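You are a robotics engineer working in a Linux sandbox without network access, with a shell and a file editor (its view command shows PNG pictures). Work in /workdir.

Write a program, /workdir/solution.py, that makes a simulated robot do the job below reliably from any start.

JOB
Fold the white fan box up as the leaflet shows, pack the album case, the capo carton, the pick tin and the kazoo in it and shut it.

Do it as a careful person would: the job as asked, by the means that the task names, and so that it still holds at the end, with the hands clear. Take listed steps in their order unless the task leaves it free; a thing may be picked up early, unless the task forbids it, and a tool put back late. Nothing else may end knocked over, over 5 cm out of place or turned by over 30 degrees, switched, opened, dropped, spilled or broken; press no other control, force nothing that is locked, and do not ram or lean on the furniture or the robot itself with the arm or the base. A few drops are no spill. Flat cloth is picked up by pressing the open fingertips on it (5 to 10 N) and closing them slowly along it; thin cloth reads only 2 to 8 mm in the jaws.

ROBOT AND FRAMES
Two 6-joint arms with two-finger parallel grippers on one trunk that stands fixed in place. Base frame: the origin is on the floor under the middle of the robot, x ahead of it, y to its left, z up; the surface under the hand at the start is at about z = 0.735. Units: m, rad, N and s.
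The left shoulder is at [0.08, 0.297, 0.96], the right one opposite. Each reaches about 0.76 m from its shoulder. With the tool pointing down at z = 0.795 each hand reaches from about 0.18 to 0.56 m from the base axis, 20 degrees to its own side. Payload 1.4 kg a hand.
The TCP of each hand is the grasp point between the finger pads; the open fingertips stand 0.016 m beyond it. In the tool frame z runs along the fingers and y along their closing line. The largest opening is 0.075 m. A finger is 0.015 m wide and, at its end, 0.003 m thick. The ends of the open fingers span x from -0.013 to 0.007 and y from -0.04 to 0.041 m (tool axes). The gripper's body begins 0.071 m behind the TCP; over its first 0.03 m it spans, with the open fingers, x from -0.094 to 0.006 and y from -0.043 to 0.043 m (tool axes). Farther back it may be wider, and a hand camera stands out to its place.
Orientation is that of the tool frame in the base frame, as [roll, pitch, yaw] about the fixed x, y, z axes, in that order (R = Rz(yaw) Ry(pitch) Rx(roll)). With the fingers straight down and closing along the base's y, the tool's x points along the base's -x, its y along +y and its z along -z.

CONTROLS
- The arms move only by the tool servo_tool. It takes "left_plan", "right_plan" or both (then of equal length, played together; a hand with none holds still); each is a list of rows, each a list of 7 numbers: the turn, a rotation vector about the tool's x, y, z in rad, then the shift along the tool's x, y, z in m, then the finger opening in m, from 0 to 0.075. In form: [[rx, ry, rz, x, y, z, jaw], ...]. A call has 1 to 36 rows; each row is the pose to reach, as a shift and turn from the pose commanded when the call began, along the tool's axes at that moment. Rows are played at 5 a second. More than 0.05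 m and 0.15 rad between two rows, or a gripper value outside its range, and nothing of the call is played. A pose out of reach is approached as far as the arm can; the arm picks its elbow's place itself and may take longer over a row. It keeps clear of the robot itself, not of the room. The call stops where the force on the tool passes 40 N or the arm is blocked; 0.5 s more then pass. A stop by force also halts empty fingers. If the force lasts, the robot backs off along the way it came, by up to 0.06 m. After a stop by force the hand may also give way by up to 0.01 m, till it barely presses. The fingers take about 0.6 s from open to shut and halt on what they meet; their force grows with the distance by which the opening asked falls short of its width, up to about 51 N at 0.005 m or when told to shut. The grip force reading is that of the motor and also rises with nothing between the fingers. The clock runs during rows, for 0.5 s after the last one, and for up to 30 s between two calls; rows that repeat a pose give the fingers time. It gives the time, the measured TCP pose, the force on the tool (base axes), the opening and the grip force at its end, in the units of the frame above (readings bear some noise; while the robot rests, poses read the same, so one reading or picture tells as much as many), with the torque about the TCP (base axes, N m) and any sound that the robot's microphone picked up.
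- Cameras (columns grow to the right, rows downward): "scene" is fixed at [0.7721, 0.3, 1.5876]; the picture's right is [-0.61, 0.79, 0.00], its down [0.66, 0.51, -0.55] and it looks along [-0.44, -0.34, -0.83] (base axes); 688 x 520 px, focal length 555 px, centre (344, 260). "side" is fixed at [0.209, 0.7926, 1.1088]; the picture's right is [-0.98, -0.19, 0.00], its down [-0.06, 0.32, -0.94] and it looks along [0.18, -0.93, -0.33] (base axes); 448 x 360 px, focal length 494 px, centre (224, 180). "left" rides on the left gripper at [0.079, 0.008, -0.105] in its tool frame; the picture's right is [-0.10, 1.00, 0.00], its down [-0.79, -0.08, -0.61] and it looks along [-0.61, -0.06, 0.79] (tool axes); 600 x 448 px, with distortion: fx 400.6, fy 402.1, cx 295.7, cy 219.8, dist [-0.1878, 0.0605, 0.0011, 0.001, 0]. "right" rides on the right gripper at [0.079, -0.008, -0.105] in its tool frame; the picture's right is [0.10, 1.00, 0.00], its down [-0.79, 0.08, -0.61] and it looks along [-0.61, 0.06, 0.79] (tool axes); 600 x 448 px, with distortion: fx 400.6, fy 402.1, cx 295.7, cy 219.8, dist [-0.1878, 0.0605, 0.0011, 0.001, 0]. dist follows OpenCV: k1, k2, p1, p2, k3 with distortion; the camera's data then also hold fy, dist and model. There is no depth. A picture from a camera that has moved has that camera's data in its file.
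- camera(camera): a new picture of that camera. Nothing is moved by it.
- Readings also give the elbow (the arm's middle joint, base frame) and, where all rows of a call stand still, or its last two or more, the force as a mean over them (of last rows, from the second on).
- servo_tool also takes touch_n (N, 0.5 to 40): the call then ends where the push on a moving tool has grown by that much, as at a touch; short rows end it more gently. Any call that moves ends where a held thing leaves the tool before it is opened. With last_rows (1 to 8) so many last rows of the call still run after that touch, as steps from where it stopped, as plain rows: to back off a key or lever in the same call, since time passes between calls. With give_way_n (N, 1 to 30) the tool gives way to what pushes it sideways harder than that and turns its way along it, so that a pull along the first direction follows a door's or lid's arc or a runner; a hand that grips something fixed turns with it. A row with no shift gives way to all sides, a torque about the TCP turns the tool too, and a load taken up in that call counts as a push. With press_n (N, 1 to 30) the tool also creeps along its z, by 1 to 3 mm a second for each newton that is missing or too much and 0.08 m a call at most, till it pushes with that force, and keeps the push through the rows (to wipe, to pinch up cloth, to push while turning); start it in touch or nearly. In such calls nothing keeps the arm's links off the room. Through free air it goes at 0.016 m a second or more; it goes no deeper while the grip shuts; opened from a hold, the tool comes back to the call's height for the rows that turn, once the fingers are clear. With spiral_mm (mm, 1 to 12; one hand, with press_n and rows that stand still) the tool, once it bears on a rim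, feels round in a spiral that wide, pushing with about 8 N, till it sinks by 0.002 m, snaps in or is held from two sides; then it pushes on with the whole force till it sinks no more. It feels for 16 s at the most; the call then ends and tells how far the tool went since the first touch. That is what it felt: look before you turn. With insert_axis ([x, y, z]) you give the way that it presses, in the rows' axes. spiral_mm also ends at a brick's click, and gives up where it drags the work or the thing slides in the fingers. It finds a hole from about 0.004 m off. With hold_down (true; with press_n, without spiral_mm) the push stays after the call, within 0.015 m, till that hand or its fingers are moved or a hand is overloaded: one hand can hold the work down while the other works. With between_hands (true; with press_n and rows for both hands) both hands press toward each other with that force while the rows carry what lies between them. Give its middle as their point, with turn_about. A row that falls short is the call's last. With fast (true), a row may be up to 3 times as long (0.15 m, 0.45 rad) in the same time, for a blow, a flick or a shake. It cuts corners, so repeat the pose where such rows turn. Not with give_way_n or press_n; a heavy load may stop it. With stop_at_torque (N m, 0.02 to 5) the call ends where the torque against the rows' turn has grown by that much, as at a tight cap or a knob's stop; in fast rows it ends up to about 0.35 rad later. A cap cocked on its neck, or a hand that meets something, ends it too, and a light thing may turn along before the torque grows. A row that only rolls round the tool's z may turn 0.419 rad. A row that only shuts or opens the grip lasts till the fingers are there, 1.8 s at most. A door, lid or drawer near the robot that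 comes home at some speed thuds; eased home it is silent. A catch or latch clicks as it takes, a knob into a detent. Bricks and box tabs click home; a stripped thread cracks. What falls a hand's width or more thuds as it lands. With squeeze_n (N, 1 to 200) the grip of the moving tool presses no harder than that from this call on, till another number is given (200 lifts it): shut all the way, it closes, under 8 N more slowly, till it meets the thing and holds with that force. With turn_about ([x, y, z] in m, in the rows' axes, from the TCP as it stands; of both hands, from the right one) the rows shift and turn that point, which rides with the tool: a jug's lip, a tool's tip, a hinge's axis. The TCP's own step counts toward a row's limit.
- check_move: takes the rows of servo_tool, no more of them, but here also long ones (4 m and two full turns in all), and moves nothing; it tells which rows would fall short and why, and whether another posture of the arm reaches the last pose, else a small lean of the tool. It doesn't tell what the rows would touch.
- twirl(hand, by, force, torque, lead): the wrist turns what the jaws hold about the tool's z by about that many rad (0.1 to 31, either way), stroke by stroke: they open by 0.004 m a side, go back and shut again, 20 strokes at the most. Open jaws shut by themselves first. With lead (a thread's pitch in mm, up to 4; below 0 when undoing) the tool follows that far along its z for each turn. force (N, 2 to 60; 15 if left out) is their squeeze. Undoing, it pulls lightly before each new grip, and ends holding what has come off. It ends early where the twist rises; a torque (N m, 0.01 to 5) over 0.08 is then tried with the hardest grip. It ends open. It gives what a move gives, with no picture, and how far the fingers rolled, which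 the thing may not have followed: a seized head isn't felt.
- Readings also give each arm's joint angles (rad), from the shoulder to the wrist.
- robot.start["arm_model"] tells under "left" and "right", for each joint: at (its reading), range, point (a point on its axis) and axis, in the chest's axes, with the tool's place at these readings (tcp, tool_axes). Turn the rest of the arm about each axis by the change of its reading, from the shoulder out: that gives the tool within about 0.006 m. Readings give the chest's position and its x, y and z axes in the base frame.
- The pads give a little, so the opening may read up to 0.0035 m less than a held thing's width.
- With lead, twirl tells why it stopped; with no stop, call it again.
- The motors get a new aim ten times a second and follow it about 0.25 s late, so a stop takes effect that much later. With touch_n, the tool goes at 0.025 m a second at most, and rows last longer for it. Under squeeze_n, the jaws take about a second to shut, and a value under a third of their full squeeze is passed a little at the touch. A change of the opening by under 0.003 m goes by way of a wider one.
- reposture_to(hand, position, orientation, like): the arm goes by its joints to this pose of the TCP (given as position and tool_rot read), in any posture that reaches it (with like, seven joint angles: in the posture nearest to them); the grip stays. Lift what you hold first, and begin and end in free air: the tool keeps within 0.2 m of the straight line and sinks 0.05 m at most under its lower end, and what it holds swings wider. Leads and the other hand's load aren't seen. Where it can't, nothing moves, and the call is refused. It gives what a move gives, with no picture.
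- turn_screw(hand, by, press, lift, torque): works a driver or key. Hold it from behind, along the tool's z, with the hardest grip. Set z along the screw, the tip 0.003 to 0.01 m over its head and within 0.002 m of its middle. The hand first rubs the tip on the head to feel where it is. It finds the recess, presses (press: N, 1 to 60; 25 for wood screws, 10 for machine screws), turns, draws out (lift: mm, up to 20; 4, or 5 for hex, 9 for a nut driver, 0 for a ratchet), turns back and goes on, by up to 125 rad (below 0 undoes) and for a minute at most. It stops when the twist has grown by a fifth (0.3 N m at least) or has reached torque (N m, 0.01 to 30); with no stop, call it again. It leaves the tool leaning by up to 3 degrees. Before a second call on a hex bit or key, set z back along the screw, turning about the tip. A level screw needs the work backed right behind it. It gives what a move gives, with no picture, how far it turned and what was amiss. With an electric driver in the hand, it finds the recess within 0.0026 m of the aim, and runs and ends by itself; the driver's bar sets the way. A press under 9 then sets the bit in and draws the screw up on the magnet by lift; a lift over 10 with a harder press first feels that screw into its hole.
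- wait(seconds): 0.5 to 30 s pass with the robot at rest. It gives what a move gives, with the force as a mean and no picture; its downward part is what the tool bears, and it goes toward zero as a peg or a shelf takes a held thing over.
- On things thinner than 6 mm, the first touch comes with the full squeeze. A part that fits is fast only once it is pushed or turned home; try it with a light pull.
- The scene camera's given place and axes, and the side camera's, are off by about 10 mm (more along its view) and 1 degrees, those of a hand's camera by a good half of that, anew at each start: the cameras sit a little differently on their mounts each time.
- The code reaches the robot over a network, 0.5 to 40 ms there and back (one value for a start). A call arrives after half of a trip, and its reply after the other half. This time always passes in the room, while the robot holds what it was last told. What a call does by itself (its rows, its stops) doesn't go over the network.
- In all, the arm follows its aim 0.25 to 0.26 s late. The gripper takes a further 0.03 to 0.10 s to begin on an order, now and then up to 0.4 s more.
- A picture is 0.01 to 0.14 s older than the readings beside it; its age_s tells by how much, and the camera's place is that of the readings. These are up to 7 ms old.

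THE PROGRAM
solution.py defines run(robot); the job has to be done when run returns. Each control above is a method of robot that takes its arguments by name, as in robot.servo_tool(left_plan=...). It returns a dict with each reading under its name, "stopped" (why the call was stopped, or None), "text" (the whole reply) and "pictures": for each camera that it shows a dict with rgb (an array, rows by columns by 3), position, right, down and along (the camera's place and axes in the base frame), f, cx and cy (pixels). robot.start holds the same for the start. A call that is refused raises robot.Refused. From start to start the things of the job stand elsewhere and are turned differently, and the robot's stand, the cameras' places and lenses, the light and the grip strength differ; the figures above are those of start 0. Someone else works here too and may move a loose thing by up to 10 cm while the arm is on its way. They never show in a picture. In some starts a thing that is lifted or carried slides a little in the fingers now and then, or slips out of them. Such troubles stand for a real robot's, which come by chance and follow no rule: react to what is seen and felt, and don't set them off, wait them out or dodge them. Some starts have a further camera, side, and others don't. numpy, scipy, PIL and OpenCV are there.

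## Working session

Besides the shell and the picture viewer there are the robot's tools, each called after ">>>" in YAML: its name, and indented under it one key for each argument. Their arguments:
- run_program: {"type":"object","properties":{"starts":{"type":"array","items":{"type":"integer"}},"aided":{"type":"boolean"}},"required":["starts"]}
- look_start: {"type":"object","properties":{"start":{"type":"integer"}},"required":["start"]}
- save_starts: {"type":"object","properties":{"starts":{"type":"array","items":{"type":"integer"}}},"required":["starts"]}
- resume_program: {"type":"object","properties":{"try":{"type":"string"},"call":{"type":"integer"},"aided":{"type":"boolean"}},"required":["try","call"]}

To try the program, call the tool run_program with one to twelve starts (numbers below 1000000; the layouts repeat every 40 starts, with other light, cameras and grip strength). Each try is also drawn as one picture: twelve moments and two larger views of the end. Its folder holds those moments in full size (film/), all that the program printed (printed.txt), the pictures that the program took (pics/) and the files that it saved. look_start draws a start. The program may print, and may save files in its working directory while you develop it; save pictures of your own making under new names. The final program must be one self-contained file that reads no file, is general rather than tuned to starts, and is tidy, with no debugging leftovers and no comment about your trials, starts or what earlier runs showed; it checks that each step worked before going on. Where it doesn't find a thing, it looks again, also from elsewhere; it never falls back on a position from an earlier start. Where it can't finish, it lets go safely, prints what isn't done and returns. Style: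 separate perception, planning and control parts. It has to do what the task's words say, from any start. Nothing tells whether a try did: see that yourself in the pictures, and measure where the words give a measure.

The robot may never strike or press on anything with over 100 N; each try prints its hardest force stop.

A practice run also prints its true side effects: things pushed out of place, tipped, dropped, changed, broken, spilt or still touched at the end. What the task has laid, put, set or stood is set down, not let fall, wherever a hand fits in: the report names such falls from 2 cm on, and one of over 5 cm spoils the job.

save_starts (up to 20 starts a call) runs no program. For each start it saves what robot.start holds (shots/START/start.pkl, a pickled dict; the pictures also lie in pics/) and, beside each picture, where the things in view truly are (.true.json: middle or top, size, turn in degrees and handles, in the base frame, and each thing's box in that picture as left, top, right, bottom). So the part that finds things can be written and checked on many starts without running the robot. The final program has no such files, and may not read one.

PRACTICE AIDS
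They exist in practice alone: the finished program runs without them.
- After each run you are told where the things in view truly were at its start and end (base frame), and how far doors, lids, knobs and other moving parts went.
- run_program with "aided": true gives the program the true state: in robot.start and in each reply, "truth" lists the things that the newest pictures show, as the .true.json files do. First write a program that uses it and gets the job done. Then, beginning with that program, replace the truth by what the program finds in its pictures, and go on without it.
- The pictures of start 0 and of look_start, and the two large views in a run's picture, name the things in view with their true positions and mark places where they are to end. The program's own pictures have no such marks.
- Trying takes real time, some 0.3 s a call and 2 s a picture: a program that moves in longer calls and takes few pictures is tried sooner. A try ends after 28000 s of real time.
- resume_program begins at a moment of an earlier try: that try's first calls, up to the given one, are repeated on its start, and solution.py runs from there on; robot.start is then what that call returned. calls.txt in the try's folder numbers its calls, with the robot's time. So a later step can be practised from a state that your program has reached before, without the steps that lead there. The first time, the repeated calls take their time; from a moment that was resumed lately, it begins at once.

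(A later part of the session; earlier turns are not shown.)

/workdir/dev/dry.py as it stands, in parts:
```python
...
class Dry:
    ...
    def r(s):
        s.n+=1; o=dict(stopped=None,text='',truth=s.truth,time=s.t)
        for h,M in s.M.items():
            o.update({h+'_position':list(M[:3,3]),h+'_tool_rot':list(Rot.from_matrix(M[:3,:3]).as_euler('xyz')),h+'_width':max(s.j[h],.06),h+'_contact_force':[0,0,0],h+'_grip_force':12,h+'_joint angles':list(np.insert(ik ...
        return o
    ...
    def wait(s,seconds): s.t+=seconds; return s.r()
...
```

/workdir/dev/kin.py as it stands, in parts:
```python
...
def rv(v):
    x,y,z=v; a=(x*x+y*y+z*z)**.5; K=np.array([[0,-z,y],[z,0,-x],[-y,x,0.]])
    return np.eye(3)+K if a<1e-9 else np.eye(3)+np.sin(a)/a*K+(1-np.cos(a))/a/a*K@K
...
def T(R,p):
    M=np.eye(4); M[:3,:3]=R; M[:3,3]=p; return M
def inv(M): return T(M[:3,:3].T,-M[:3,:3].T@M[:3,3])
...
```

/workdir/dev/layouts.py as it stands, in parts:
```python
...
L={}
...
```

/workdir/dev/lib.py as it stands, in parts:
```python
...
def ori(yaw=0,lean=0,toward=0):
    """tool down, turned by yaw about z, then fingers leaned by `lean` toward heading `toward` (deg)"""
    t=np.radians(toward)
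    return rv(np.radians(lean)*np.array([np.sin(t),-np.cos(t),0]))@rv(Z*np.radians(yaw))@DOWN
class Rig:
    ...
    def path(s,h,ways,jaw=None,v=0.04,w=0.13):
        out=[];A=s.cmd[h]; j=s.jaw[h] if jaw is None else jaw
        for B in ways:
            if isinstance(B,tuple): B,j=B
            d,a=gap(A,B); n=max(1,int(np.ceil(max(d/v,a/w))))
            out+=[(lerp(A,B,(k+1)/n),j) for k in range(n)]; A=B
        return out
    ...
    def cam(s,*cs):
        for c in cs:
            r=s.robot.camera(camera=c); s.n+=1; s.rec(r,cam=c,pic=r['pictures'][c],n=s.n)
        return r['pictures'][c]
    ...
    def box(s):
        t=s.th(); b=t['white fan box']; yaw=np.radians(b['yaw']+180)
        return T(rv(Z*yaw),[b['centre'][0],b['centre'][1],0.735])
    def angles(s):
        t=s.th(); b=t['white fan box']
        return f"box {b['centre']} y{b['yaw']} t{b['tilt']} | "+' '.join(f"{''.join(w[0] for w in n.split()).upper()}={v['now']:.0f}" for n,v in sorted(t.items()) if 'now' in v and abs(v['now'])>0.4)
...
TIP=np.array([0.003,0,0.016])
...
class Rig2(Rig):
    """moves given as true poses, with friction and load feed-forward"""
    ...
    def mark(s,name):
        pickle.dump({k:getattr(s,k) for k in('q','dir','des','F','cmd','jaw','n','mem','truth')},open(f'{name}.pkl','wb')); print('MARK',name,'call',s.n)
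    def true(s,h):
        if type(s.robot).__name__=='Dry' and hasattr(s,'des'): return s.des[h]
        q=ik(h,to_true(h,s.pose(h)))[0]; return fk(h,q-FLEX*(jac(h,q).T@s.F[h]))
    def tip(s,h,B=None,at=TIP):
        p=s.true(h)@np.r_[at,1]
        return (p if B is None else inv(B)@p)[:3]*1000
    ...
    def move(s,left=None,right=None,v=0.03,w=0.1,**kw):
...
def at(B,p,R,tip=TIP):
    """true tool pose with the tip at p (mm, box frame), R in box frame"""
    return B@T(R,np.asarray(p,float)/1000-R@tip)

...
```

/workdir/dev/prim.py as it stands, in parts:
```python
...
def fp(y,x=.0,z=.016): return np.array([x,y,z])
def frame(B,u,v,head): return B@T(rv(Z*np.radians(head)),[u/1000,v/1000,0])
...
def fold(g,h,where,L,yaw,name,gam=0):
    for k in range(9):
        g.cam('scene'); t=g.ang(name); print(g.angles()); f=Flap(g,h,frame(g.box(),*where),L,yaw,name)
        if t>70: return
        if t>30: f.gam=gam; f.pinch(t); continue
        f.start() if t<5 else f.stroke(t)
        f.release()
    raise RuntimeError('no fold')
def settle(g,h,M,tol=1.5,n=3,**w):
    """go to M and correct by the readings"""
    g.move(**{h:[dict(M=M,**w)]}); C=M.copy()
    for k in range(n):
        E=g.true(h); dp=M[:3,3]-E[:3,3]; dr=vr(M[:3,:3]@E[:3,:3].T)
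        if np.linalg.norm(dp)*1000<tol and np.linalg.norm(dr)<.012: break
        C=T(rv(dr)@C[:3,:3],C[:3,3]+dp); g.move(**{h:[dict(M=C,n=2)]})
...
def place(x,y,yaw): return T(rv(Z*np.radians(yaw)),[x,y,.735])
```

```bash
cd /workdir; cat dev/prim.py dev/dry.py solution.py dev/model.py
```

```text
from lib import *
def fp(y,x=.0,z=.016): return np.array([x,y,z])
def frame(B,u,v,head): return B@T(rv(Z*np.radians(head)),[u/1000,v/1000,0])
class Flap:
    """crease frame H: x outward, z up"""
    def __init__(s,g,h,H,L,yaw,name):
        s.g,s.h,s.H,s.L,s.yaw,s.name=g,h,H,L,yaw,name; s.sg=np.sign(ori(yaw)[0,1]); s.Rb=H[:3,:3]
    gam=0
    def px(s): return .001 if abs(s.gam)<1 else .007 if s.gam<0 else -.005
    def pa(s,w): return fp(-s.sg*w/2,s.px())
    def pb(s,w): return fp(s.sg*w/2,s.px())
    def M(s,x,z,t,p): return at(s.H,[x,0,z],ori(s.yaw,t,0)@rv(Y*np.radians(s.gam)),p)
    def go(s,W,**k): return s.g.move(**{s.h:W},**k)
    def F(s,x,z): return s.Rb@[x,0,z]
    def w(s): return s.g.r[s.h+'_width']
    def gf(s): return s.g.r[s.h+'_grip_force']
    def st(s,l):
        g=s.g; print(f"  {l}: w={s.w()*1000:.1f} gf={s.gf()} A{g.tip(s.h,s.H,s.pa(s.w()))} B{g.tip(s.h,s.H,s.pb(s.w()))} f={s.Rb.T@g.f(s.h)} {g.ang(s.name)}")
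    def open(s): return min(.075,(s.L+21.5)/1000)
    def start(s,G=12,N=19,P=7):
        L=s.L; w=s.open(); pb,pa=s.pb,s.pa
        s.go([dict(M=s.M(L+8,50,-6,pb(w)),jaw=w,F=[0,0,0]),s.M(L+8,8,-6,pb(w)),dict(M=s.M(L+8,0,-6,pb(w)),F=[0,0,-1.5],at=pb(w),n=2),
              dict(M=s.M(L-3,0,-6,pb(w)),F=s.F(-2.5,-1.5),at=pb(w),n=3)],squeeze_n=200)
        for k in range(4):
            x=s.g.tip(s.h,s.H,pb(w))[0]
            if x<L-1.5: break
            s.go([dict(M=s.M(L-3-(k+1)*5,0,-6,pb(w)),n=2)])
        W=[dict(M=s.M(x,0,-4.5,pb(w)),F=s.F(-3,-N),at=pb(w))]
        for k in range(8):
            f=(k+1)/8; j=w-.0035*(k//2+1); w1=max(j,w-.009)
            W.append(dict(M=s.M(x,0,-4.5+4*f,pb(w1)),jaw=j,n=1,F=[s.F(-3-(P-3)*f,-N*(1-f)),s.F(0,-N*f)],at=[pb(w1),pa(w1)]))
        s.go(W,squeeze_n=G); s.st('squeeze')
        if s.gf()<G-5: s.tl=0; return
        s.H=s.H@T(np.eye(3),[(s.g.tip(s.h,s.H,pb(s.w()))[0]-L)/1000,0,0])
        s.swing(0,L-s.w()*1000,G,N,P,range(3,34,3),(16,3))
    def swing(s,t0,xa,G,N0,P0,steps,end=None):
        L=s.L; t0=np.radians(t0); h=L*np.sin(t0); W=[]
        for k,d in enumerate(steps):
            N,P=(N0,P0) if end is None else np.array([N0,P0])+(np.array(end)-[N0,P0])*(k+1)/len(steps)
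            t=t0+np.radians(d); e=np.array([-xa+L*np.cos(t),L*np.sin(t)]); D=np.hypot(*e); w=np.sqrt(D*D-h*h)/1000; tl=np.arctan2(e[1],e[0])-np.arcsin(h/D)
            S=G+(P*np.cos(tl)+N*np.sin(tl))/2; Ft=(230/L*min(1,d/8)-S*np.sin(t-tl))/np.cos(t-tl)
            fx,fz=-S*np.cos(tl)-Ft*np.sin(tl),-S*np.sin(tl)+Ft*np.cos(tl)
            W.append(dict(M=s.M(xa,2,np.degrees(tl)-1,s.pa(w)),F=[s.F(-P-fx,-N-fz),s.F(fx,fz)],at=[s.pa(w),s.pb(w)+[0,0,-h/1000]],n=1,jaw=.02))
        s.go(W,squeeze_n=G); s.tl=np.degrees(tl); s.st('top'); s.g.wait(3)
    def release(s):
        w=s.open()
        s.go([dict(M=s.M(-10,6,s.tl,s.pa(w)),jaw=w,F=[0,0,0],n=4),dict(M=s.M(-10,50,0,s.pa(w)))],squeeze_n=200)
    def grip(s,t0,G,N,P):
        w=s.open(); w1=(s.L*np.cos(np.radians(t0))+5)/1000
        s.go([dict(M=s.M(-11,50,-1,s.pa(w)),jaw=w,F=[0,0,0]),s.M(-11,8,-1,s.pa(w)),dict(M=s.M(-11,2,-1,s.pa(w)),F=[0,0,-N],at=s.pa(w)),dict(M=s.M(-5,2,-1,s.pa(w1)),F=s.F(-P,-N),at=s.pa(w1),jaw=.02,n=7)],squeeze_n=G); s.st('grip')
    def stroke(s,t0):
        G=np.interp(t0,[5,20],[11,8]); N=np.interp(t0,[5,20],[17,12]); P=np.interp(t0,[5,20],[5,1])
        s.grip(t0,G,N,P); s.swing(t0,-4,G,N,P,range(4,45,4),(12,1))
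    def pinch(s,t0,N=11):
        s.grip(t0,8,N,1); w=(s.L*np.cos(np.radians(t0))+2)/1000; c=s.pa(0)
        s.go([dict(M=s.M(-2,2,15,s.pa(w)),F=[0,0,-N],at=s.pa(w),n=4)]); s.st('lean')
        s.go([dict(M=s.M(-2,3,18,c),F=[0,0,-7],at=c,jaw=0,n=8)],squeeze_n=30); s.st('pinch')
        d=lambda t:np.array([-np.sin(np.radians(t)),np.cos(np.radians(t))])*6+[0,1.2]
        s.go([dict(M=s.M(*d(30),30,c),F=[0,0,-4],at=c),dict(M=s.M(*d(47),47,c),F=[s.F(0,-4),s.F(-4,-4),s.F(4,4)],at=[c,c-[0,0,.04],c],n=4)],squeeze_n=40); s.st('over')
        s.g.wait(10); s.st('held')
        s.go([dict(M=s.M(*d(-5),-5,c),F=[0,0,-1]),dict(jaw=.03,n=3),dict(M=s.M(10,85,-5,c),F=[0,0,0])],squeeze_n=200)
def fold(g,h,where,L,yaw,name,gam=0):
    for k in range(9):
        g.cam('scene'); t=g.ang(name); print(g.angles()); f=Flap(g,h,frame(g.box(),*where),L,yaw,name)
        if t>70: return
        if t>30: f.gam=gam; f.pinch(t); continue
        f.start() if t<5 else f.stroke(t)
        f.release()
    raise RuntimeError('no fold')
def settle(g,h,M,tol=1.5,n=3,**w):
    """go to M and correct by the readings"""
    g.move(**{h:[dict(M=M,**w)]}); C=M.copy()
    for k in range(n):
        E=g.true(h); dp=M[:3,3]-E[:3,3]; dr=vr(M[:3,:3]@E[:3,:3].T)
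        if np.linalg.norm(dp)*1000<tol and np.linalg.norm(dr)<.012: break
        C=T(rv(dr)@C[:3,:3],C[:3,3]+dp); g.move(**{h:[dict(M=C,n=2)]})
def drag(g,B0,B1,h='right',p=(0,0),yaw=0,N=8):
    R=ori(yaw); A=lambda B,z: at(B,[p[0],p[1],z],R); go=lambda W:g.move(**{h:W})
    go([dict(M=A(B0,70),jaw=.075,F=[0,0,0]),A(B0,10),dict(M=A(B0,2),F=[0,0,-N])])
    E0=g.true(h); G=B1@inv(B0)@E0; C=A(B1,2)
    for k in range(4):
        E=g.true(h); d=(G[:3,3]-E[:3,3])*[1,1,0]; a=vr(G[:3,:3]@E[:3,:3].T)[2]
        print('  drag',d*1000,np.degrees(a))
        if np.linalg.norm(d)<.004 and abs(a)<.03: break
        if k: C=T(rv(Z*a)@C[:3,:3],C[:3,3]+d)
        go([dict(M=C,F=.45*N*unit(d)-N*Z,v=.02)])
    E=g.true(h); B=E@inv(E0)@B0; B=T(rv(Z*np.arctan2(B[1,0],B[0,0])),[B[0,3],B[1,3],.735])
    go([dict(M=A(B,2),F=[0,0,-2]),dict(M=A(B,70),F=[0,0,0])]); return B
def place(x,y,yaw): return T(rv(Z*np.radians(yaw)),[x,y,.735])
"""kinematic stand-in: catches exceptions, row limits and reach before a real try"""
import sys,os,pickle,json,glob,runpy; sys.path.insert(0,'/workdir/dev')
from kin import *
class Refused(Exception): pass
class Dry:
    Refused=Refused
    def __init__(s,n,state=None):
        s.start=pickle.load(open(f'/workdir/shots/{n}/start.pkl','rb')); from layouts import L
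        s.truth=list(L[n].values()); s.start['truth']=s.truth
        s.M={h:pose(s.start,h) for h in SGN}; s.j={h:.075 for h in SGN}; s.n=0; s.t=0
        if state:
            d=pickle.load(open("/workdir/"+state,"rb")); s.M=dict(d['cmd']); s.start.update(s.r()); B=d['mem'].get('B')
            if B is not None: b=[t for t in s.truth if t['name']=='white fan box'][0]; b['centre']=list(B[:3,3]); b['yaw']=np.degrees(np.arctan2(B[1,0],B[0,0]))-180
    def r(s):
        s.n+=1; o=dict(stopped=None,text='',truth=s.truth,time=s.t)
        for h,M in s.M.items():
            o.update({h+'_position':list(M[:3,3]),h+'_tool_rot':list(Rot.from_matrix(M[:3,:3]).as_euler('xyz')),h+'_width':max(s.j[h],.06),h+'_contact_force':[0,0,0],h+'_grip_force':12,h+'_joint angles':list(np.insert(ik(h,M)[0],2,0))})
        return o
    def servo_tool(s,**k):
        for h in SGN:
            pl=k.get(h+'_plan')
            if pl: assert len(pl)<=36; s.M[h]=s.M[h]@T(rv(pl[-1][:3]),pl[-1][3:6]); s.j[h]=pl[-1][6]; n=len(pl)
        s.t+=.2*n+.5; return s.r()
    def reposture_to(s,hand,position,orientation,**k): s.M[hand]=T(rpy(orientation),position); return s.r()
    def wait(s,seconds): s.t+=seconds; return s.r()
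    def camera(s,camera): s.n+=1; return dict(pictures=s.start['pictures'],truth=s.truth)
if __name__=='__main__':
    os.makedirs('/tmp/dry',exist_ok=True); os.chdir('/tmp/dry'); r=Dry(int(sys.argv[1]),*sys.argv[2:]); import io,contextlib
    with contextlib.redirect_stdout(io.StringIO()): runpy.run_path('/workdir/solution.py')['run'](r)
    print('dry ok',r.n,'calls',round(r.t),'s')
import sys; sys.path.insert(0,'/workdir/dev')
from prim import *
@guarded
def run(robot,G):
    g=Rig2(robot,'/workdir/runs/032_start0/far.pkl'); G.append(g); B=g.mem['B']
    fold(g,'right',(-91.5,-20,180),53.5,-90,'right side',-20)
    g.mem['B']=g.box(); g.mark('near')
from kin import *
# boxes: (frame, lo, hi); frames: tool, j5 (wrist centre, before roll), j4 (wrist link), fore, upper
def frames(h,q):
    M,pts,ax=fk(h,q,True); a=ax[1]
    def fr(p,d): return T(np.column_stack([np.cross(a,d),a,d]),p)
    psi=-SGN[h]*q[0]; r=np.array([np.cos(psi),np.sin(psi),0]); d=lambda t:np.sin(t)*r+np.cos(t)*Z
    return dict(tool=M,j5=T(M[:3,:3]@rv(SGN[h]*Z*q[5]),pts[4]),j4=fr(pts[3],d(q[1]+q[2]+q[3])),fore=fr(pts[2],d(q[1]+q[2])),upper=fr(pts[1],d(q[1])),base=fr(pts[0],Z))
BOX=[('tool',(-.094,-.05,-.1),(.006,.05,-.071)),('tool',(-.078,-.034,-.145),(-.01,.034,-.1)),('tool',(.07,-.022,-.13),(.1,.022,-.1)),
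 ('j5',(-.03,-.03,-.03),(.03,.03,.03)),('j4',(-.075,-.03,.04),(-.03,.03,.105)),('j4',(-.03,-.035,-.03),(.03,.035,.04)),
 ('fore',(-.09,-.033,.0),(-.03,.033,.245)),('upper',(-.035,-.04,-.03),(.035,.04,.3)),('base',(-.04,-.04,-.05),(.06,.04,.04))]
WORLD=[((-.12,-.4,.85),(.12,.4,.893))]
def corners(lo,hi): return np.array([[x,y,z] for x in(lo[0],hi[0]) for y in(lo[1],hi[1]) for z in(lo[2],hi[2])])
EDG=[(0,1),(2,3),(4,5),(6,7),(0,2),(1,3),(4,6),(5,7),(0,4),(1,5),(2,6),(3,7)]
```

View /workdir/start0/pics/000_scene.png

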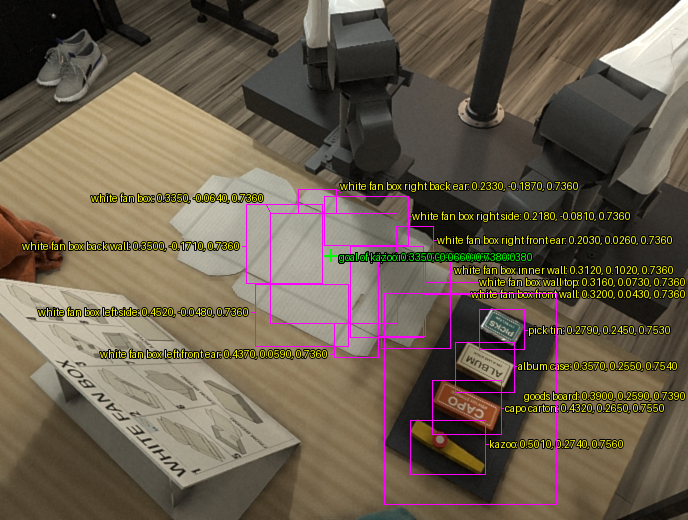

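```bash
cd /workdir; cat dev/layouts.py dev/vis.py dev/mont.py dev/over.py dev/fit0.py dev/fit1.py; python3 -c "
import sys; sys.path.insert(0,'dev')
from layouts import L
import json
for k,v in L[0].items(): print(k, json.dumps(v)[:330])
"
```

```text
import json,glob,pickle,numpy as np
L={}
for s in range(40):
    d={}
    for f in glob.glob(f'/workdir/shots/{s}/pics/*.true.json'):
        j=json.load(open(f)); j=j if isinstance(j,list) else j.get('things',j)
        for t in j: d[t['name']]=t
    if 'goods board' not in d:
        k=d.get('capo carton'); d['goods board']=dict(centre=[k['centre'][0]-.042,k['centre'][1],.739],yaw=-90,guess=1)
    L[s]=d
if __name__=='__main__':
    for s,d in L.items():
        b=d['white fan box']; g=d['goods board']; a=np.radians(g['yaw']+90); R=np.array([[np.cos(a),np.sin(a)],[-np.sin(a),np.cos(a)]])
        rel=R@(np.array(b['centre'][:2])-g['centre'][:2])
        best=np.array(g['centre'][:2])+R.T@[-0.085,-0.295]; fr=best+R.T@[0,0.08]
        print(s,'box',b['centre'][:2],(b['yaw'])%360-180,'board',g['centre'][:2],g['yaw']+90,'rel',rel.round(3),round((b['yaw']-g['yaw']-90)%360-180),'| best',best.round(2),'dL front %.2f dR %.2f'%(np.hypot(*(fr-[.06,.3])),np.hypot(*(best-[.06,-.3]))))
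import json,pickle,cv2,numpy as np
from kin import *
def load(f):
    c=json.load(open(f[:-4]+'.json')); c['rgb']=cv2.imread(f)[:,:,::-1].copy(); return c
def camT(c):
    R=np.column_stack([c['right'],c['down'],c['along']]); u,_,v=np.linalg.svd(R)
    return T(u@v,c['position'])
def proj(c,P,C=None):
    C=camT(c) if C is None else C
    Q=(np.asarray(P,float)-C[:3,3])@C[:3,:3]; z=np.maximum(Q[...,2],1e-4); x=Q[...,0]/z; y=Q[...,1]/z
    if 'dist' in c:
        k1,k2,p1,p2,k3=c['dist']; r=np.minimum(x*x+y*y,2.0); s=1+k1*r+k2*r*r+k3*r**3
        x,y=x*s+2*p1*x*y+p2*(r+2*x*x),y*s+p1*(r+2*y*y)+2*p2*x*y
    return np.stack([c['f']*x+c['cx'],c.get('fy',c['f'])*y+c['cy']],-1)
def app(M,P): return np.asarray(P,float)@M[:3,:3].T+M[:3,3]
def rect(c,B,ur,vr_,res,z=0.003,C=None):
    u=np.arange(ur[0],ur[1],res); v=np.arange(vr_[0],vr_[1],res)
    V,U=np.meshgrid(v,u); px=proj(c,app(B,np.stack([U,V,np.full_like(U,z)],-1)),C).astype(np.float32)
    return cv2.remap(c['rgb'],px[...,0],px[...,1],cv2.INTER_CUBIC)
import sys,glob,cv2,numpy as np
def mont(ims,cols,w,out='/workdir/dev/v/a.png',labels=None):
    h=int(w*0.755); t=[]
    for k,i in enumerate(ims):
        i=cv2.resize(i,(w,h),interpolation=cv2.INTER_AREA if i.shape[1]>w else cv2.INTER_CUBIC)
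        if labels: cv2.putText(i,labels[k],(4,16),0,0.5,(0,255,255),1,cv2.LINE_AA)
        t.append(i)
    while len(t)%cols: t.append(np.zeros_like(t[0]))
    cv2.imwrite(out,np.vstack([np.hstack(t[r:r+cols]) for r in range(0,len(t),cols)]))
if __name__=='__main__':
    cols,w=int(sys.argv[1]),int(sys.argv[2]); fs=sys.argv[3:]
    mont([cv2.imread(f) for f in fs],cols,w,labels=[f.split('/')[-1][:-4] for f in fs])
import sys; sys.path.insert(0,'/workdir/dev')
from vis import *; from model import *; import mont
def draw(c,r,k=2,cal=None):
    im=cv2.resize(np.clip(255*(c['rgb'][:,:,::-1]/255.)**0.6,0,255).astype(np.uint8),None,fx=k,fy=k,interpolation=cv2.INTER_CUBIC)
    def box(M,lo,hi,col):
        P=app(M,corners(lo,hi)); C=camT(c)
        for a,b in EDG:
            Q=np.linspace(P[a],P[b],12); Q=Q[(Q-C[:3,3])@C[:3,2]>.03]
            if len(Q)>1: cv2.polylines(im,[((proj(c,Q)+.5)*k).astype(np.int32)],False,col,1,cv2.LINE_AA)
    for h in SGN:
        q=q6(r,h); F=frames(h,cal(h,q) if cal else q)
        for f,lo,hi in BOX: box(F[f],lo,hi,dict(tool=(0,255,0),j5=(0,255,255),j4=(0,0,255),fore=(255,0,0),upper=(255,255,0),base=(255,0,255))[f])
    for lo,hi in WORLD: box(np.eye(4),lo,hi,(0,128,255))
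    return im
if __name__=='__main__':
    ims=[]
    for a in sys.argv[1:]:
        n,cam=a.split(':'); r=pickle.load(open(f'/workdir/shots/{n}/start.pkl','rb')); ims.append(draw(r['pictures'][cam],r))
    mont.mont(ims,2,900,labels=sys.argv[1:])
import sys,glob; sys.path.insert(0,'/workdir/dev')
from vis import *
from scipy.optimize import least_squares
from scipy.ndimage import map_coordinates, gaussian_filter
TH=0.0025
# half outline, u>=0, mm, card on the left-hand side going along list (counter-clockwise)
HALF=[[(0,-332),(71,-332),(83,-289)],[(89,-280),(131,-263),(131,-190)],[(133,-137),(144,-120),(144,-80)],[(145,-76),(145,76)],[(144,80),(144,120),(133,137),(96,137)],[(87.5,143),(87.5,192),(68,192)],[(64,194.5),(35,194.5)],[(31,192),(0,192)],[(96,-137),(133,-137)],
 [(32,71.5),(32,76.5),(68,76.5),(68,71.5),(32,71.5)]]
def segs(H):
    S=[]
    for ch in H:
        for a,b in zip(ch[:-1],ch[1:]): S.append((a,b))
    return np.array(S,float)/1000
def samples(S,step=0.003):
    P=[];N=[];I=[]
    for k,(a,b) in enumerate(S):
        L=np.linalg.norm(b-a); n=max(1,int(L/step)); d=(b-a)/L
        for f in (np.arange(n)+.5)/n:
            for m in (1,-1):
                p=a+f*(b-a); P.append([m*p[0],p[1],TH]); N.append([m*d[1],-d[0],0]); I.append(k)
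    return np.array(P),np.array(N),np.array(I)
def feat(c):
    im=c['rgb'].astype(np.float32)
    return gaussian_filter(np.log(im[...,2]+8),0.7)
def handmask(c):
    g=c['rgb'].max(2); m=(g<70).astype(np.uint8); m=cv2.morphologyEx(m,cv2.MORPH_OPEN,np.ones((7,7)))
    return cv2.dilate(m,np.ones((15,15)))>0
def match(c,F,mask,C,P,N,rng):
    a=proj(c,P,C); t=np.cross(N,Z); tt=proj(c,P+t*1e-3,C)-a; n=np.stack([tt[:,1],-tt[:,0]],1); n/=np.linalg.norm(n,axis=1,keepdims=True)+1e-9
    n*=np.sign(((proj(c,P+N*1e-3,C)-a)*n).sum(1))[:,None]
    H,W=F.shape; ok=(a[:,0]>4)&(a[:,0]<W-5)&(a[:,1]>4)&(a[:,1]<H-5)
    s=np.arange(-rng,rng+.1,.5); tv=np.stack([-n[:,1],n[:,0]],1)
    pr=0
    for o in (-1.5,0,1.5):
        q=a[:,None]+s[None,:,None]*n[:,None]+o*tv[:,None]
        pr=pr+map_coordinates(F,[q[...,1],q[...,0]],order=1,mode='nearest')/3
    g=-(pr[:,4:]-pr[:,:-4]); s=s[2:-2]
    g=np.where(map_coordinates(mask.astype(np.uint8),[q[...,1],q[...,0]],order=0,mode='nearest')[:,2:-2]>0,0,g)
    k=np.clip(g.argmax(1),1,len(s)-2); i=np.arange(len(k)); g0,g1,g2=g[i,k-1],g[i,k],g[i,k+1]
    d=s[k]+0.5*np.clip(0.5*(g0-g2)/np.minimum(g0-2*g1+g2,-1e-6),-1,1)
    ok&=(g1>0.07)&(g0>0)&(g2>0)
    return ok,a+d[:,None]*n,n
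def fitpose(c,C,P,N,ranges=(40,25,15,8,5,4,4)):
    F=feat(c); mask=handmask(c); C0=C
    for rng in ranges:
        ok,e,n=match(c,F,mask,C,P,N,rng)
        def res(x):
            Cx=C@T(rv(x[:3]),x[3:]); D=inv(C0)@Cx
            return np.r_[((proj(c,P[ok],Cx)-e[ok])*n[ok]).sum(1),vr(D[:3,:3])/0.05*rng/8,D[:3,3]/0.015*rng/8]
        x=least_squares(res,np.zeros(6),loss='cauchy',f_scale=rng/8).x
        C=C@T(rv(x[:3]),x[3:])
    r=res(np.zeros(6))[:-6]
    return C,ok,e,n,r
if __name__=='__main__':
    np.set_printoptions(precision=1,suppress=True,linewidth=170)
    L=[l for l in pickle.load(open('/workdir/runs/004_start0/log.pkl','rb')) if l.get('cam') in('left','right')][:-1]
    B=T(rv(Z*np.radians(8.0)),[0.3352,-0.064,0.735])
    S=segs(HALF); Cs=[inv(B)@camT(l['pic']) for l in L]
    for it in range(5):
        P,N,I=samples(S); acc=[[] for _ in S]
        for j,l in enumerate(L):
            c=l['pic']; Cs[j],ok,e,n,r=fitpose(c,Cs[j],P,N,*([(4,4)] if it else []))
            l['fit']=(ok.sum(),np.median(abs(r)))
            sc=((proj(c,P+N*1e-3,Cs[j])-proj(c,P,Cs[j]))*n).sum(1)
            if l['fit'][1]<0.8:
                for k,p,v in zip(I[ok],P[ok],-r/sc[ok]): acc[k].append((abs(p[0]),p[1],v))
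        for k,a in enumerate(acc):
            a=np.array(a)
            if len(a)<8: continue
            A,Bb=S[k]; d=Bb-A; f=(a[:,:2]-A)@d/(d@d); nn=unit([d[1],-d[0]])
            if abs(d).min()<1e-6: x=np.median(a[:,2])*np.ones(2)
            else: x=least_squares(lambda x:x[0]*(1-f)+x[1]*f-a[:,2],[0,0],loss='cauchy',f_scale=.3).x
            S[k]+=np.outer(x,nn)/1000
    print((S*1000).reshape(-1,4))
    for l,C in zip(L,Cs):
        h=l['cam']; E=pose(l['r'],h); Cr=camT(l['pic']); Et=B@C@inv(Cr)@E
        print(h,l['fit'][0],round(l['fit'][1],2),'dp',(Et[:3,3]-E[:3,3])*1000,'dr world',np.degrees(vr(Et[:3,:3]@E[:3,:3].T)),'dr tool',np.degrees(vr(E[:3,:3].T@Et[:3,:3])),'dq',np.degrees(ik(h,Et)[0]-ik(h,E)[0]))
    pickle.dump((S,Cs),open('/workdir/dev/fit0.pkl','wb'))
    acc=0;w=0
    for l,C in zip(L,Cs):
        c=dict(l['pic']); m=(~handmask(c)).astype(np.float32)
        c['rgb']=np.dstack([np.log(c['rgb']+8.).astype(np.float32)*m[...,None],m]); o=rect(c,np.eye(4),(-.155,.155),(-.34,.205),0.0003,TH,C)
        acc=acc+o[...,:3]; w=w+o[...,3:]
    im=np.clip(np.exp(acc/np.maximum(w,1e-3))*1.3,0,255).astype(np.uint8)[:,:,::-1].copy()
    for u in range(-150,160,10): cv2.putText(im,str(u),(0,int((u+155)/.3)+4),0,.4,(0,0,255)); cv2.line(im,(30,int((u+155)/.3)),(45,int((u+155)/.3)),(0,0,255))
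    for v in range(-320,220,20): cv2.putText(im,str(v),(int((v+340)/.3)-12,12),0,.4,(0,0,255)); cv2.line(im,(int((v+340)/.3),15),(int((v+340)/.3),30),(0,0,255))
    cv2.imwrite('/workdir/dev/v/a.png',im)
import sys; sys.path.insert(0,'/workdir/dev')
from vis import *
from scipy.optimize import least_squares
np.set_printoptions(precision=2,suppress=True,linewidth=170)
LL=pickle.load(open('/workdir/runs/004_start0/log.pkl','rb'))
L=[l for l in LL if l.get('cam') in('left','right')][:-1]
B=T(rv(Z*np.radians(8.0)),[0.3352,-0.064,0.735])
S,Cs=pickle.load(open('/workdir/dev/fit0.pkl','rb'))
def grav(h,q):
    M,pts,ax=fk(h,q,True)
    ms=[(1,(pts[1]+pts[2])/2,1.3),(2,(pts[2]+pts[3])/2,0.9),(3,pts[3]*.5+pts[4]*.5,0.45),(4,pts[4]+M[:3,2]*0.02,0.4),(5,pts[4]+M[:3,2]*0.08,0.55)]
    return np.array([sum(ax[j]@np.cross(p-pts[j],-Z*9.81*m) for k,p,m in ms if k>=j) for j in range(6)])
for h in ['right','left']:
    D=[]
    for l,C in zip(L,Cs):
        if l['cam']!=h: continue
        E=pose(l['r'],h); q=ik(h,E)[0]; qc=ik(h,l['cmd'][h])[0]
        D.append((q,inv(E)@camT(l['pic']),B@C,grav(h,q),qc-q))
    print(h,'mount spread',np.std([d[1][:3,3] for d in D],0)*1000, np.mean([d[1][:3,3] for d in D],0)*1000)
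    for mode in range(4):
        def res(x,out=False):
            r=[]
            for q,Mt,C,g,e in D:
                dq=x[:6]+(x[12:18]*g if mode>=1 else 0)+(x[18:24]*np.tanh(e/0.003) if mode==2 else 0)+(x[18:24]*np.tanh(g/0.1) if mode==3 else 0)
                Cp=fk(h,q+dq)@Mt@T(rv(x[6:9]),x[9:12])
                Ep=Cp@inv(Mt); Et=C@inv(Mt)
                r.append(np.r_[(Et[:3,3]-Ep[:3,3])*1000,np.degrees(vr(Et[:3,:3]@Ep[:3,:3].T))*3])
            if out: return np.array(r)
            return np.r_[np.ravel(r),x[:6]/0.05,x[6:9]/0.01,x[9:12]/0.005,x[12:18]/0.02,x[18:24]/0.01]
        x=least_squares(res,np.zeros(24)).x; r=res(x,True)
        print(mode,'rms',np.sqrt((r**2).mean(0))/[1,1,1,3,3,3],'off',np.degrees(x[:6]),'mount',np.degrees(x[6:9]),x[9:12]*1000,'\n   comp',np.degrees(x[12:18]),'bl',np.degrees(x[18:24]))
    print(np.array([np.r_[d[3],np.degrees(d[4])] for d in D]))
white fan box {"name": "white fan box", "centre": [0.335, -0.064, 0.736], "size": [0.183, 0.163, 0.003], "yaw": -172.0, "tilt": 0, "foot_top_z": [0.735, 0.738], "box": [-20, -19, 118, 187]}
album case {"name": "album case", "centre": [0.357, 0.255, 0.754], "size": [0.08, 0.044, 0.02], "yaw": -84.0, "tilt": 0, "foot_top_z": [0.744, 0.764], "box": [258, 63, 350, 126]}
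white fan box inside {"name": "white fan box inside", "top": [0.335, -0.066, 0.738], "size": [0.156, 0.126], "yaw": -172.0}
capo carton {"name": "capo carton", "centre": [0.432, 0.265, 0.755], "size": [0.095, 0.04, 0.022], "yaw": -81.0, "tilt": 0, "foot_top_z": [0.744, 0.766], "box": [269, 133, 366, 193]}
pick tin {"name": "pick tin", "centre": [0.279, 0.245, 0.753], "size": [0.062, 0.046, 0.018], "yaw": -87.0, "tilt": 0, "foot_top_z": [0.744, 0.762], "box": [248, -20, 326, 43]}
kazoo {"name": "kazoo", "centre": [0.501, 0.274, 0.756], "size": [0.114, 0.024, 0.024], "yaw": -86.0, "tilt": 0, "foot_top_z": [0.744, 0.768], "box": [278, 202, 377, 232]}
white fan box right side {"name": "white fan box right side", "centre": [0.218, -0.081, 0.736], "moves": "turns", "axis": [-0.14, 0.99, 0.0], "pivot": [0.245, -0.077, 0.736], "now": 0.0, "shut_open": [90.0, 0.0], "box": [-10, -10, 27, 4]}
white fan box front wall {"name": "white fan box front wall", "centre": [0.32, 0.043, 0.736], "moves": "turns", "axis": [0.99, 0.14, 0.0], "pivot": [0.324, 0.017, 0.736], "now": -0.0, "shut_open": [90.0, 0.0], "box": [17, -22, 160, 162]}
white fan box right front ear {"name": "white fan box right front ear", "centre": [0.203, 0.026, 0.736], "handles": [[0.205, 0.049, 0.736]], "moves": "turns", "axis": [0.99, 0.14, 0.0], "pivot": [0.207, -0.003, 0.736], "now": -0.0, "shut_open": [90.0, 0.0]}
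white fan box wall top {"name": "white fan box wall top", "centre": [0.316, 0.073, 0.736], "moves": "turns", "axis": [0.99, 0.14, 0.0], "pivot": [0.317, 0.069, 0.736], "now": -0.0, "shut_open": [90.0, 0.0], "box": [71, -22, 162, 148]}
white fan box inner wall {"name": "white fan box inner wall", "centre": [0.312, 0.102, 0.736], "handles": [[0.31, 0.12, 0.736]], "moves": "turns", "axis": [0.99, 0.14, 0.0], "pivot": [0.316, 0.076, 0.736], "now": 0.0, "shut_open": [90.0, 0.0], "box": [78, -24, 203, 147]}
white fan box right back ear {"name": "white fan box right back ear", "centre": [0.233, -0.187, 0.736], "handles": [[0.24, -0.209, 0.736]], "moves": "turns", "axis": [-0.99, -0.14, 0.0], "pivot": [0.228, -0.158, 0.736], "now": 0.0, "shut_open": [90.0, 0.0]}
white fan box back wall {"name": "white fan box back wall", "centre": [0.35, -0.171, 0.736], "moves": "turns", "axis": [-0.99, -0.14, 0.0], "pivot": [0.346, -0.145, 0.736], "now": -0.0, "shut_open": [90.0, 0.0], "box": [-20, 162, -2, 192]}
white fan box left side {"name": "white fan box left side", "centre": [0.452, -0.048, 0.736], "moves": "turns", "axis": [0.14, -0.99, 0.0], "pivot": [0.426, -0.052, 0.736], "now": 0.0, "shut_open": [90.0, 0.0], "box": [-1, 159, 126, 220]}
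white fan box left front ear {"name": "white fan box left front ear", "centre": [0.437, 0.059, 0.736], "handles": [[0.424, 0.08, 0.736]], "moves": "turns", "axis": [0.99, 0.14, 0.0], "pivot": [0.442, 0.03, 0.736], "now": -0.0, "shut_open": [90.0, 0.0], "box": [106, 149, 167, 196]}
goods board {"name": "goods board", "centre": [0.39, 0.259, 0.739], "size": [0.17, 0.3, 0.009], "yaw": -82.0, "tilt": 0, "foot_top_z": [0.735, 0.744], "box": [179, -24, 400, 246]}
```

```bash
cd /workdir; cat >> dev/prim.py <<'E'
def carry(g,h,B0,B1,t=79,side=1,v=-20,lean=0):
    """pinch a standing side wall and slide the box"""
    def M(B,r,w=0):
        H=frame(B,91.5*side,v,0 if side>0 else 180); a=np.radians(t)
        return at(H,[r*np.cos(a),0,1.2+r*np.sin(a)],ori(90*side,t-90,0)@rv(Y*np.radians(lean)),fp(0,.001))
    go=lambda W,**k:g.move(**{h:W},**k)
    go([dict(M=M(B0,85),jaw=.04,F=[0,0,0]),M(B0,18),dict(jaw=0,n=5)],squeeze_n=40); print('  carry w',g.r[h+'_width'])
    E0=g.true(h); G=B1@inv(B0)@E0; settle(g,h,G,tol=2.5,v=.02)
    B=g.true(h)@inv(E0)@B0; B=T(rv(Z*np.arctan2(B[1,0],B[0,0])),[B[0,3],B[1,3],.735])
    go([dict(jaw=.04,n=3),M(B,85)],squeeze_n=200); print('  carried',B[:3,3]*1000,np.degrees(np.arctan2(B[1,0],B[0,0]))); return B
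E
cat > solution.py <<'E'
import sys; sys.path.insert(0,'/workdir/dev')
from prim import *
@guarded
def run(robot,G):
    g=Rig2(robot,'/workdir/runs/032_start0/far.pkl'); G.append(g); B=g.mem['B']
    carry(g,'right',B,place(.40,-.12,-8))
    g.move(right=[at(g.box(),[0,-20,110],ori(90))])
    fold(g,'right',(-91.5,-20,180),53.5,-90,'right side',-20)
    g.mem['B']=g.box(); g.mark('near')
E
python3 dev/dry.py 0 runs/032_start0/far.pkl
```

```text
Traceback (most recent call last):
  File "/workdir/dev/dry.py", line 29, in <module>
    with contextlib.redirect_stdout(io.StringIO()): runpy.run_path('/workdir/solution.py')['run'](r)
                                                    ~~~~~~~~~~~~~~~~~~~~~~~~~~~~~~~~~~~~~~~~~~~~~^^^
  File "/workdir/dev/lib.py", line 155, in run
    try: fn(robot,G)
         ~~^^^^^^^^^
  File "/workdir/solution.py", line 6, in run
    carry(g,'right',B,place(.40,-.12,-8))
    ~~~~~^^^^^^^^^^^^^^^^^^^^^^^^^^^^^^^^
  File "/workdir/dev/prim.py", line 99, in carry
    go([dict(jaw=.04,n=3),M(B,85)],squeeze_n=200); print('  carried',B[:3,3]*1000,np.degrees(np.arctan2(B[1,0],B[0,0]))); return B
    ~~^^^^^^^^^^^^^^^^^^^^^^^^^^^^^^^^^^^^^^^^^^^
  File "/workdir/dev/prim.py", line 95, in <lambda>
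    go=lambda W,**k:g.move(**{h:W},**k)
                    ~~~~~~^^^^^^^^^^^^^
  File "/workdir/dev/lib.py", line 129, in move
    if worst<-0.05: raise RuntimeError(f'out of reach {h} {worst:.2f}')
                    ^^^^^^^^^^^^^^^^^^^^^^^^^^^^^^^^^^^^^^^^^^^^^^^^^^^
RuntimeError: out of reach right -0.30
```

```bash
cd /workdir; sed -i 's/carry(g,.right.,B,place(.40,-.12,-8))/carry(g,"right",B,place(.395,-.12,-8),t=88)/' solution.py; python3 dev/dry.py 0 runs/032_start0/far.pkl
```

```text
dry ok 59 calls 131 s
```

>>> resume_program:
  try: "032_start0"
  call: 35
  aided: true

```text
start 0: the program ran to its end; ended at 167 s after 28 calls; force stops 0; side effects: none; picture: runs/034_start0/film.png
truly, at the start (base frame, m): white fan box middle [0.335, -0.064, 0.736], turned -172.0 degrees; album case middle [0.357, 0.255, 0.754], turned -84.0 degrees; white fan box inside top [0.335, -0.066, 0.738], turned -172.0 degrees; capo carton middle [0.432, 0.265, 0.755], turned -81.0 degrees; pick tin middle [0.279, 0.245, 0.753], turned -87.0 degrees; kazoo middle [0.501, 0.274, 0.756], turned -86.0 degrees; white fan box right side middle [0.218, -0.081, 0.736], turned to 0.0 degrees (shut 90.0, open 0.0); white fan box front wall middle [0.32, 0.043, 0.736], turned to -0.0 degrees (shut 90.0, open 0.0); white fan box right front ear middle [0.203, 0.026, 0.736], turned to -0.0 degrees (shut 90.0, open 0.0); white fan box wall top middle [0.316, 0.073, 0.736], turned to -0.0 degrees (shut 90.0, open 0.0); white fan box inner wall middle [0.312, 0.102, 0.736], turned to 0.0 degrees (shut 90.0, open 0.0); white fan box right back ear middle [0.233, -0.187, 0.736], turned to 0.0 degrees (shut 90.0, open 0.0); white fan box back wall middle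 [0.35, -0.171, 0.736], turned to -0.0 degrees (shut 90.0, open 0.0); white fan box left side middle [0.452, -0.048, 0.736], turned to 0.0 degrees (shut 90.0, open 0.0); white fan box left front ear middle [0.437, 0.059, 0.736], turned to -0.0 degrees (shut 90.0, open 0.0); goods board middle [0.39, 0.259, 0.739], turned -82.0 degrees
truly, at the end (base frame, m): white fan box middle [0.4, -0.118, 0.737], turned 173.0 degrees; album case middle [0.357, 0.255, 0.754], turned -84.0 degrees; white fan box inside top [0.4, -0.12, 0.738], turned 173.0 degrees; capo carton middle [0.432, 0.265, 0.755], turned -81.0 degrees; pick tin middle [0.279, 0.245, 0.753], turned -87.0 degrees; kazoo middle [0.501, 0.274, 0.756], turned -86.0 degrees; white fan box right side middle [0.303, -0.106, 0.762], turned to 76.2 degrees (shut 90.0, open 0.0); white fan box right back ear middle [0.289, -0.213, 0.762], turned to -1.1 degrees (shut 90.0, open 0.0); white fan box right front ear middle [0.317, 0.001, 0.762], turned to -0.2 degrees (shut 90.0, open 0.0); white fan box back wall middle [0.387, -0.226, 0.737], turned to -0.0 degrees (shut 90.0, open 0.0); white fan box front wall middle [0.414, -0.011, 0.737], turned to 0.3 degrees (shut 90.0, open 0.0); white fan box wall top middle [0.418, 0.019, 0.737], turned to -0.0 degrees (shut 90.0, open 0.0); white fan box left side middle [0.497, -0.131, 0.762], turned to 76.3 degrees (shut 90.0, open 0.0); white fan box right lid wing middle [0.267, -0.318, 0.737], turned to 0.5 degrees (shut 90.0, open 0.0); goods board middle [0.39, 0.259, 0.739], turned -82.0 degrees; white fan box left back ear middle [0.484, -0.238, 0.762], turned to 0.1 degrees (shut 90.0, open 0.0)
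truly, parts that move: white fan box right side turns from 90 (shut) to 0 (open) degrees: 0 at the start, 0 to 129 on the way, 76.2 at the end; white fan box front wall turns from 90 (shut) to 0 (open) degrees: -0 at the start, -0 to 0.5 on the way, 0.3 at the end; white fan box right front ear turns from 90 (shut) to 0 (open) degrees: -0 at the start, -0.2 to 0.3 on the way, -0.2 at the end; white fan box wall top turns from 90 (shut) to 0 (open) degrees: -0 at the start, -0.1 to -0 on the way, -0 at the end; white fan box inner wall turns from 90 (shut) to 0 (open) degrees: 0 at the start, 0 to 0 on the way, -0 at the end; white fan box right back ear turns from 90 (shut) to 0 (open) degrees: 0 at the start, -1.1 to 0.5 on the way, -1.1 at the end; white fan box back wall turns from 90 (shut) to 0 (open) degrees: -0 at the start, -0 to 0.6 on the way, -0 at the end; white fan box left side turns from 90 (shut) to 0 (open) degrees: 0 at the start, 0 to 87.3 on the way, 76.3 at the end
  carry w 0.0022
  carried [ 392.2 -120.6  735. ] -7.55979365522153
box [0.389, -0.12, 0.737] y174.0 t0 | LS=78 RBE=0 RS=1
  squeeze: w=67.2 gf=13.7 A[-21.7  -0.8   2.6] B[45.4 -0.   1.1] f=[ 7.8  0.  19.2] 1.3
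  top: w=51.3 gf=0.0 A[-10.3  -0.2   2.7] B[36.1  0.5 24.5] f=[ 3.   0.5 15.1] 11.8
box [0.395, -0.12, 0.736] y173.0 t0 | LS=77 RBE=0 RLW=1 RS=12
  grip: w=57.2 gf=6.0 A[-5.4  4.3  3.1] B[51.8  4.4  1.6] f=[ 5.3  0.2 15. ] 12.0
  top: w=47.8 gf=10.3 A[0.1 5.4 4. ] B[36.4  5.5 35.1] f=[ 2.9  2.  11.4] 52.1
box [0.398, -0.119, 0.737] y173.0 t0 | LS=77 RBE=0 RLW=1 RS=26
  grip: w=52.7 gf=6.8 A[-4.7  2.9  3.3] B[47.9  3.   2. ] f=[ 1.8  0.  12.5] 26.3
  top: w=44.0 gf=7.1 A[-0.9  4.4  3. ] B[32.6  4.5 31.5] f=[ 3.4  2.2 12.1] 69.7
box [0.399, -0.119, 0.736] y172.0 t0 | LS=77 RBE=0 RLW=0 RS=37
  grip: w=47.0 gf=3.9 A[-6.2  3.3  3.4] B[40.7  3.3  2.3] f=[ 3.1  1.4 15.5] 37.5
  lean: w=21.9 gf=2.6 A[-1.8  3.   3.6] B[19.5  3.2  8.5] f=[ 1.1  1.7 13.7] 80.4
  pinch: w=2.4 gf=31.2 A[2.7 2.7 3.1] B[4.9 2.7 3.8] f=[ 2.7 -0.6  7.4] 107.9
  over: w=3.0 gf=35.5 A[-8.4  3.2 13.5] B[-6.3  3.2 15.7] f=[5.4 1.6 9.9] 127.8
  held: w=2.7 gf=34.4 A[-9.6  2.8 10.9] B[-7.7  2.8 12.8] f=[3.4 0.2 8.5] 129.0
box [0.4, -0.118, 0.737] y173.0 t0 | LS=76 L=0 RBE=-1 RLW=0 RS=76
MARK near call 63
```

```bash
cd /workdir; cat >> dev/prim.py <<'E'
def blade(w=0):
    return np.array([[x,sy*(w/2+3+.287*d),16-d] for d in np.arange(0,54,2.) for x in(7,-5-.94*d) for sy in(1,-1)])
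def earpose(B,s,e,th,ph,R,r=42,hg=34):
    th,ph=np.radians([th,ph]); w=np.array([s*np.cos(th),0,np.sin(th)]); n=np.array([-s*np.sin(th),0,np.cos(th)])
    d=np.cos(ph)*e*Y+np.sin(ph)*n; m=np.cos(ph)*n-np.sin(ph)*e*Y
    P=(blade()-TIP*1000)@R.T; off=(P[P@w<51.5-hg]@m).max()+1.3
    return at(B,np.array([s*91.5,e*78.2,1.2])+hg*w+r*d-off*m,R)
def up(M,z): return T(M[:3,:3],M[:3,3]+[0,0,z/1000])
def ear(g,B,s,e,R,h='right',hold=7):
    E=lambda ph,th=78:earpose(B,s,e,th,ph,R)
    g.move(**{h:[dict(M=up(E(-18),50),jaw=0,F=[0,0,0]),E(-18),E(0)]+[dict(M=E(p,th),v=.015) for p,th in((20,84),(45,86),(70,84),(95,78),(115,72),(135,68),(145,66))]})
    g.wait(hold); print('  tip',g.tip(h,B),(inv(B)@g.des[h]@np.r_[TIP,1])[:3]*1000,g.angles())
    g.move(**{h:[E(115,72),E(90),up(E(90),50)]})
E
cat > solution.py <<'E'
import sys; sys.path.insert(0,'/workdir/dev')
from prim import *
@guarded
def run(robot,G):
    g=Rig2(robot,'/workdir/runs/034_start0/near.pkl'); G.append(g); B=g.mem['B']
    R=ori(-90,20,-90); c=fp(0,.007)
    g.move(right=[at(B,[-60,-100,110],ori(30))],left=[dict(M=at(B,[0,172,110],R,c),jaw=.05)])
    g.move(left=[at(B,[0,172,10],R,c),dict(M=at(B,[0,172,2],R,c),F=[0,0,-10],at=c)])
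    g.cam('left')
    for s,e,R in((-1,-1,ori(30)),(1,-1,ori(30,12,30)),(1,1,ori(45,20,45)),(-1,1,ori(45,15,70))):
        g.cam('scene'); B=g.box(); ear(g,B,s,e,R)
    g.move(right=[at(B,[-30,-130,110],ori(30))])
    g.cam('scene','left'); print(g.angles())
    g.mem['B']=g.box(); g.mark('ears')
E
python3 dev/dry.py 0 runs/034_start0/near.pkl
```

```text
dry ok 23 calls 63 s
```

>>> resume_program:
  try: "034_start0"
  call: 63
  aided: true

```text
start 0: the program ran to its end; ended at 206 s after 13 calls; force stops 0; side effects: fan box inner is still touched; fan box left front ear is still touched; picture: runs/035_start0/film.png
truly, at the start (base frame, m): white fan box middle [0.335, -0.064, 0.736], turned -172.0 degrees; album case middle [0.357, 0.255, 0.754], turned -84.0 degrees; white fan box inside top [0.335, -0.066, 0.738], turned -172.0 degrees; capo carton middle [0.432, 0.265, 0.755], turned -81.0 degrees; pick tin middle [0.279, 0.245, 0.753], turned -87.0 degrees; kazoo middle [0.501, 0.274, 0.756], turned -86.0 degrees; white fan box right side middle [0.218, -0.081, 0.736], turned to 0.0 degrees (shut 90.0, open 0.0); white fan box front wall middle [0.32, 0.043, 0.736], turned to -0.0 degrees (shut 90.0, open 0.0); white fan box right front ear middle [0.203, 0.026, 0.736], turned to -0.0 degrees (shut 90.0, open 0.0); white fan box wall top middle [0.316, 0.073, 0.736], turned to -0.0 degrees (shut 90.0, open 0.0); white fan box inner wall middle [0.312, 0.102, 0.736], turned to 0.0 degrees (shut 90.0, open 0.0); white fan box right back ear middle [0.233, -0.187, 0.736], turned to 0.0 degrees (shut 90.0, open 0.0); white fan box back wall middle [0.35, -0.171, 0.736], turned to -0.0 degrees (shut 90.0, open 0.0); white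 fan box left side middle [0.452, -0.048, 0.736], turned to 0.0 degrees (shut 90.0, open 0.0); white fan box left front ear middle [0.437, 0.059, 0.736], turned to -0.0 degrees (shut 90.0, open 0.0); goods board middle [0.39, 0.259, 0.739], turned -82.0 degrees
truly, at the end (base frame, m): white fan box middle [0.403, -0.116, 0.737], turned 173.0 degrees; album case middle [0.357, 0.255, 0.754], turned -84.0 degrees; white fan box inside top [0.403, -0.117, 0.738], turned 173.0 degrees; capo carton middle [0.432, 0.265, 0.755], turned -81.0 degrees; pick tin middle [0.279, 0.245, 0.753], turned -87.0 degrees; kazoo middle [0.501, 0.274, 0.756], turned -86.0 degrees; white fan box inner wall middle [0.424, 0.05, 0.736], turned to 0.3 degrees (shut 90.0, open 0.0); white fan box left front ear middle [0.51, -0.021, 0.763], turned to 4.2 degrees (shut 90.0, open 0.0); white fan box wall top middle [0.421, 0.021, 0.736], turned to -0.2 degrees (shut 90.0, open 0.0); white fan box front wall middle [0.417, -0.008, 0.736], turned to -0.0 degrees (shut 90.0, open 0.0); white fan box right front ear middle [0.32, 0.004, 0.762], turned to -0.2 degrees (shut 90.0, open 0.0); white fan box left side middle [0.498, -0.128, 0.763], turned to 80.7 degrees (shut 90.0, open 0.0); white fan box right side middle [0.306, -0.103, 0.762], turned to 76.2 degrees (shut 90.0, open 0.0); white fan box left back ear middle [0.459, -0.204, 0.767], turned to 85.8 degrees (shut 90.0, open 0.0); goods board middle [0.39, 0.259, 0.739], turned -82.0 degrees; box leaflet middle [0.715, -0.119, 0.868], turned -91.0 degrees
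truly, parts that move: white fan box right side turns from 90 (shut) to 0 (open) degrees: 0 at the start, 0 to 129 on the way, 76.2 at the end; white fan box front wall turns from 90 (shut) to 0 (open) degrees: -0 at the start, -0.6 to 0.5 on the way, -0 at the end; white fan box right front ear turns from 90 (shut) to 0 (open) degrees: -0 at the start, -0.2 to 0.3 on the way, -0.2 at the end; white fan box wall top turns from 90 (shut) to 0 (open) degrees: -0 at the start, -0.2 to 0.2 on the way, -0.2 at the end; white fan box inner wall turns from 90 (shut) to 0 (open) degrees: 0 at the start, 0 to 0.3 on the way, 0.3 at the end; white fan box right back ear turns from 90 (shut) to 0 (open) degrees: 0 at the start, -1.1 to 28.8 on the way, 11.9 at the end; white fan box back wall turns from 90 (shut) to 0 (open) degrees: -0 at the start, -1.1 to 0.6 on the way, 0 at the end; white fan box left side turns from 90 (shut) to 0 (open) degrees: 0 at the start, 0 to 87.3 on the way, 80.7 at the end
  tip [-96.7 -85.8  49.8] [-79.3 -46.9  43.8] box [0.399, -0.114, 0.736] y172.0 t0 | LS=76 RBE=29 RLW=0 RS=94
  tip [ 73.7 -60.   45.2] [ 74.7 -50.4  45.9] box [0.403, -0.116, 0.737] y173.0 t0 | LBE=146 LLW=1 LS=76 L=1 RBE=12 RLW=0 RS=76
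  ! right hand out of reach, approached as far as the arm can: row 17 (row 17: the arm would meet the other arm; short by 0.007 m and 0.0 rad)
EXC RuntimeError('short') ['run:11', 'ear:110', 'move:140', 'rows:33']
```

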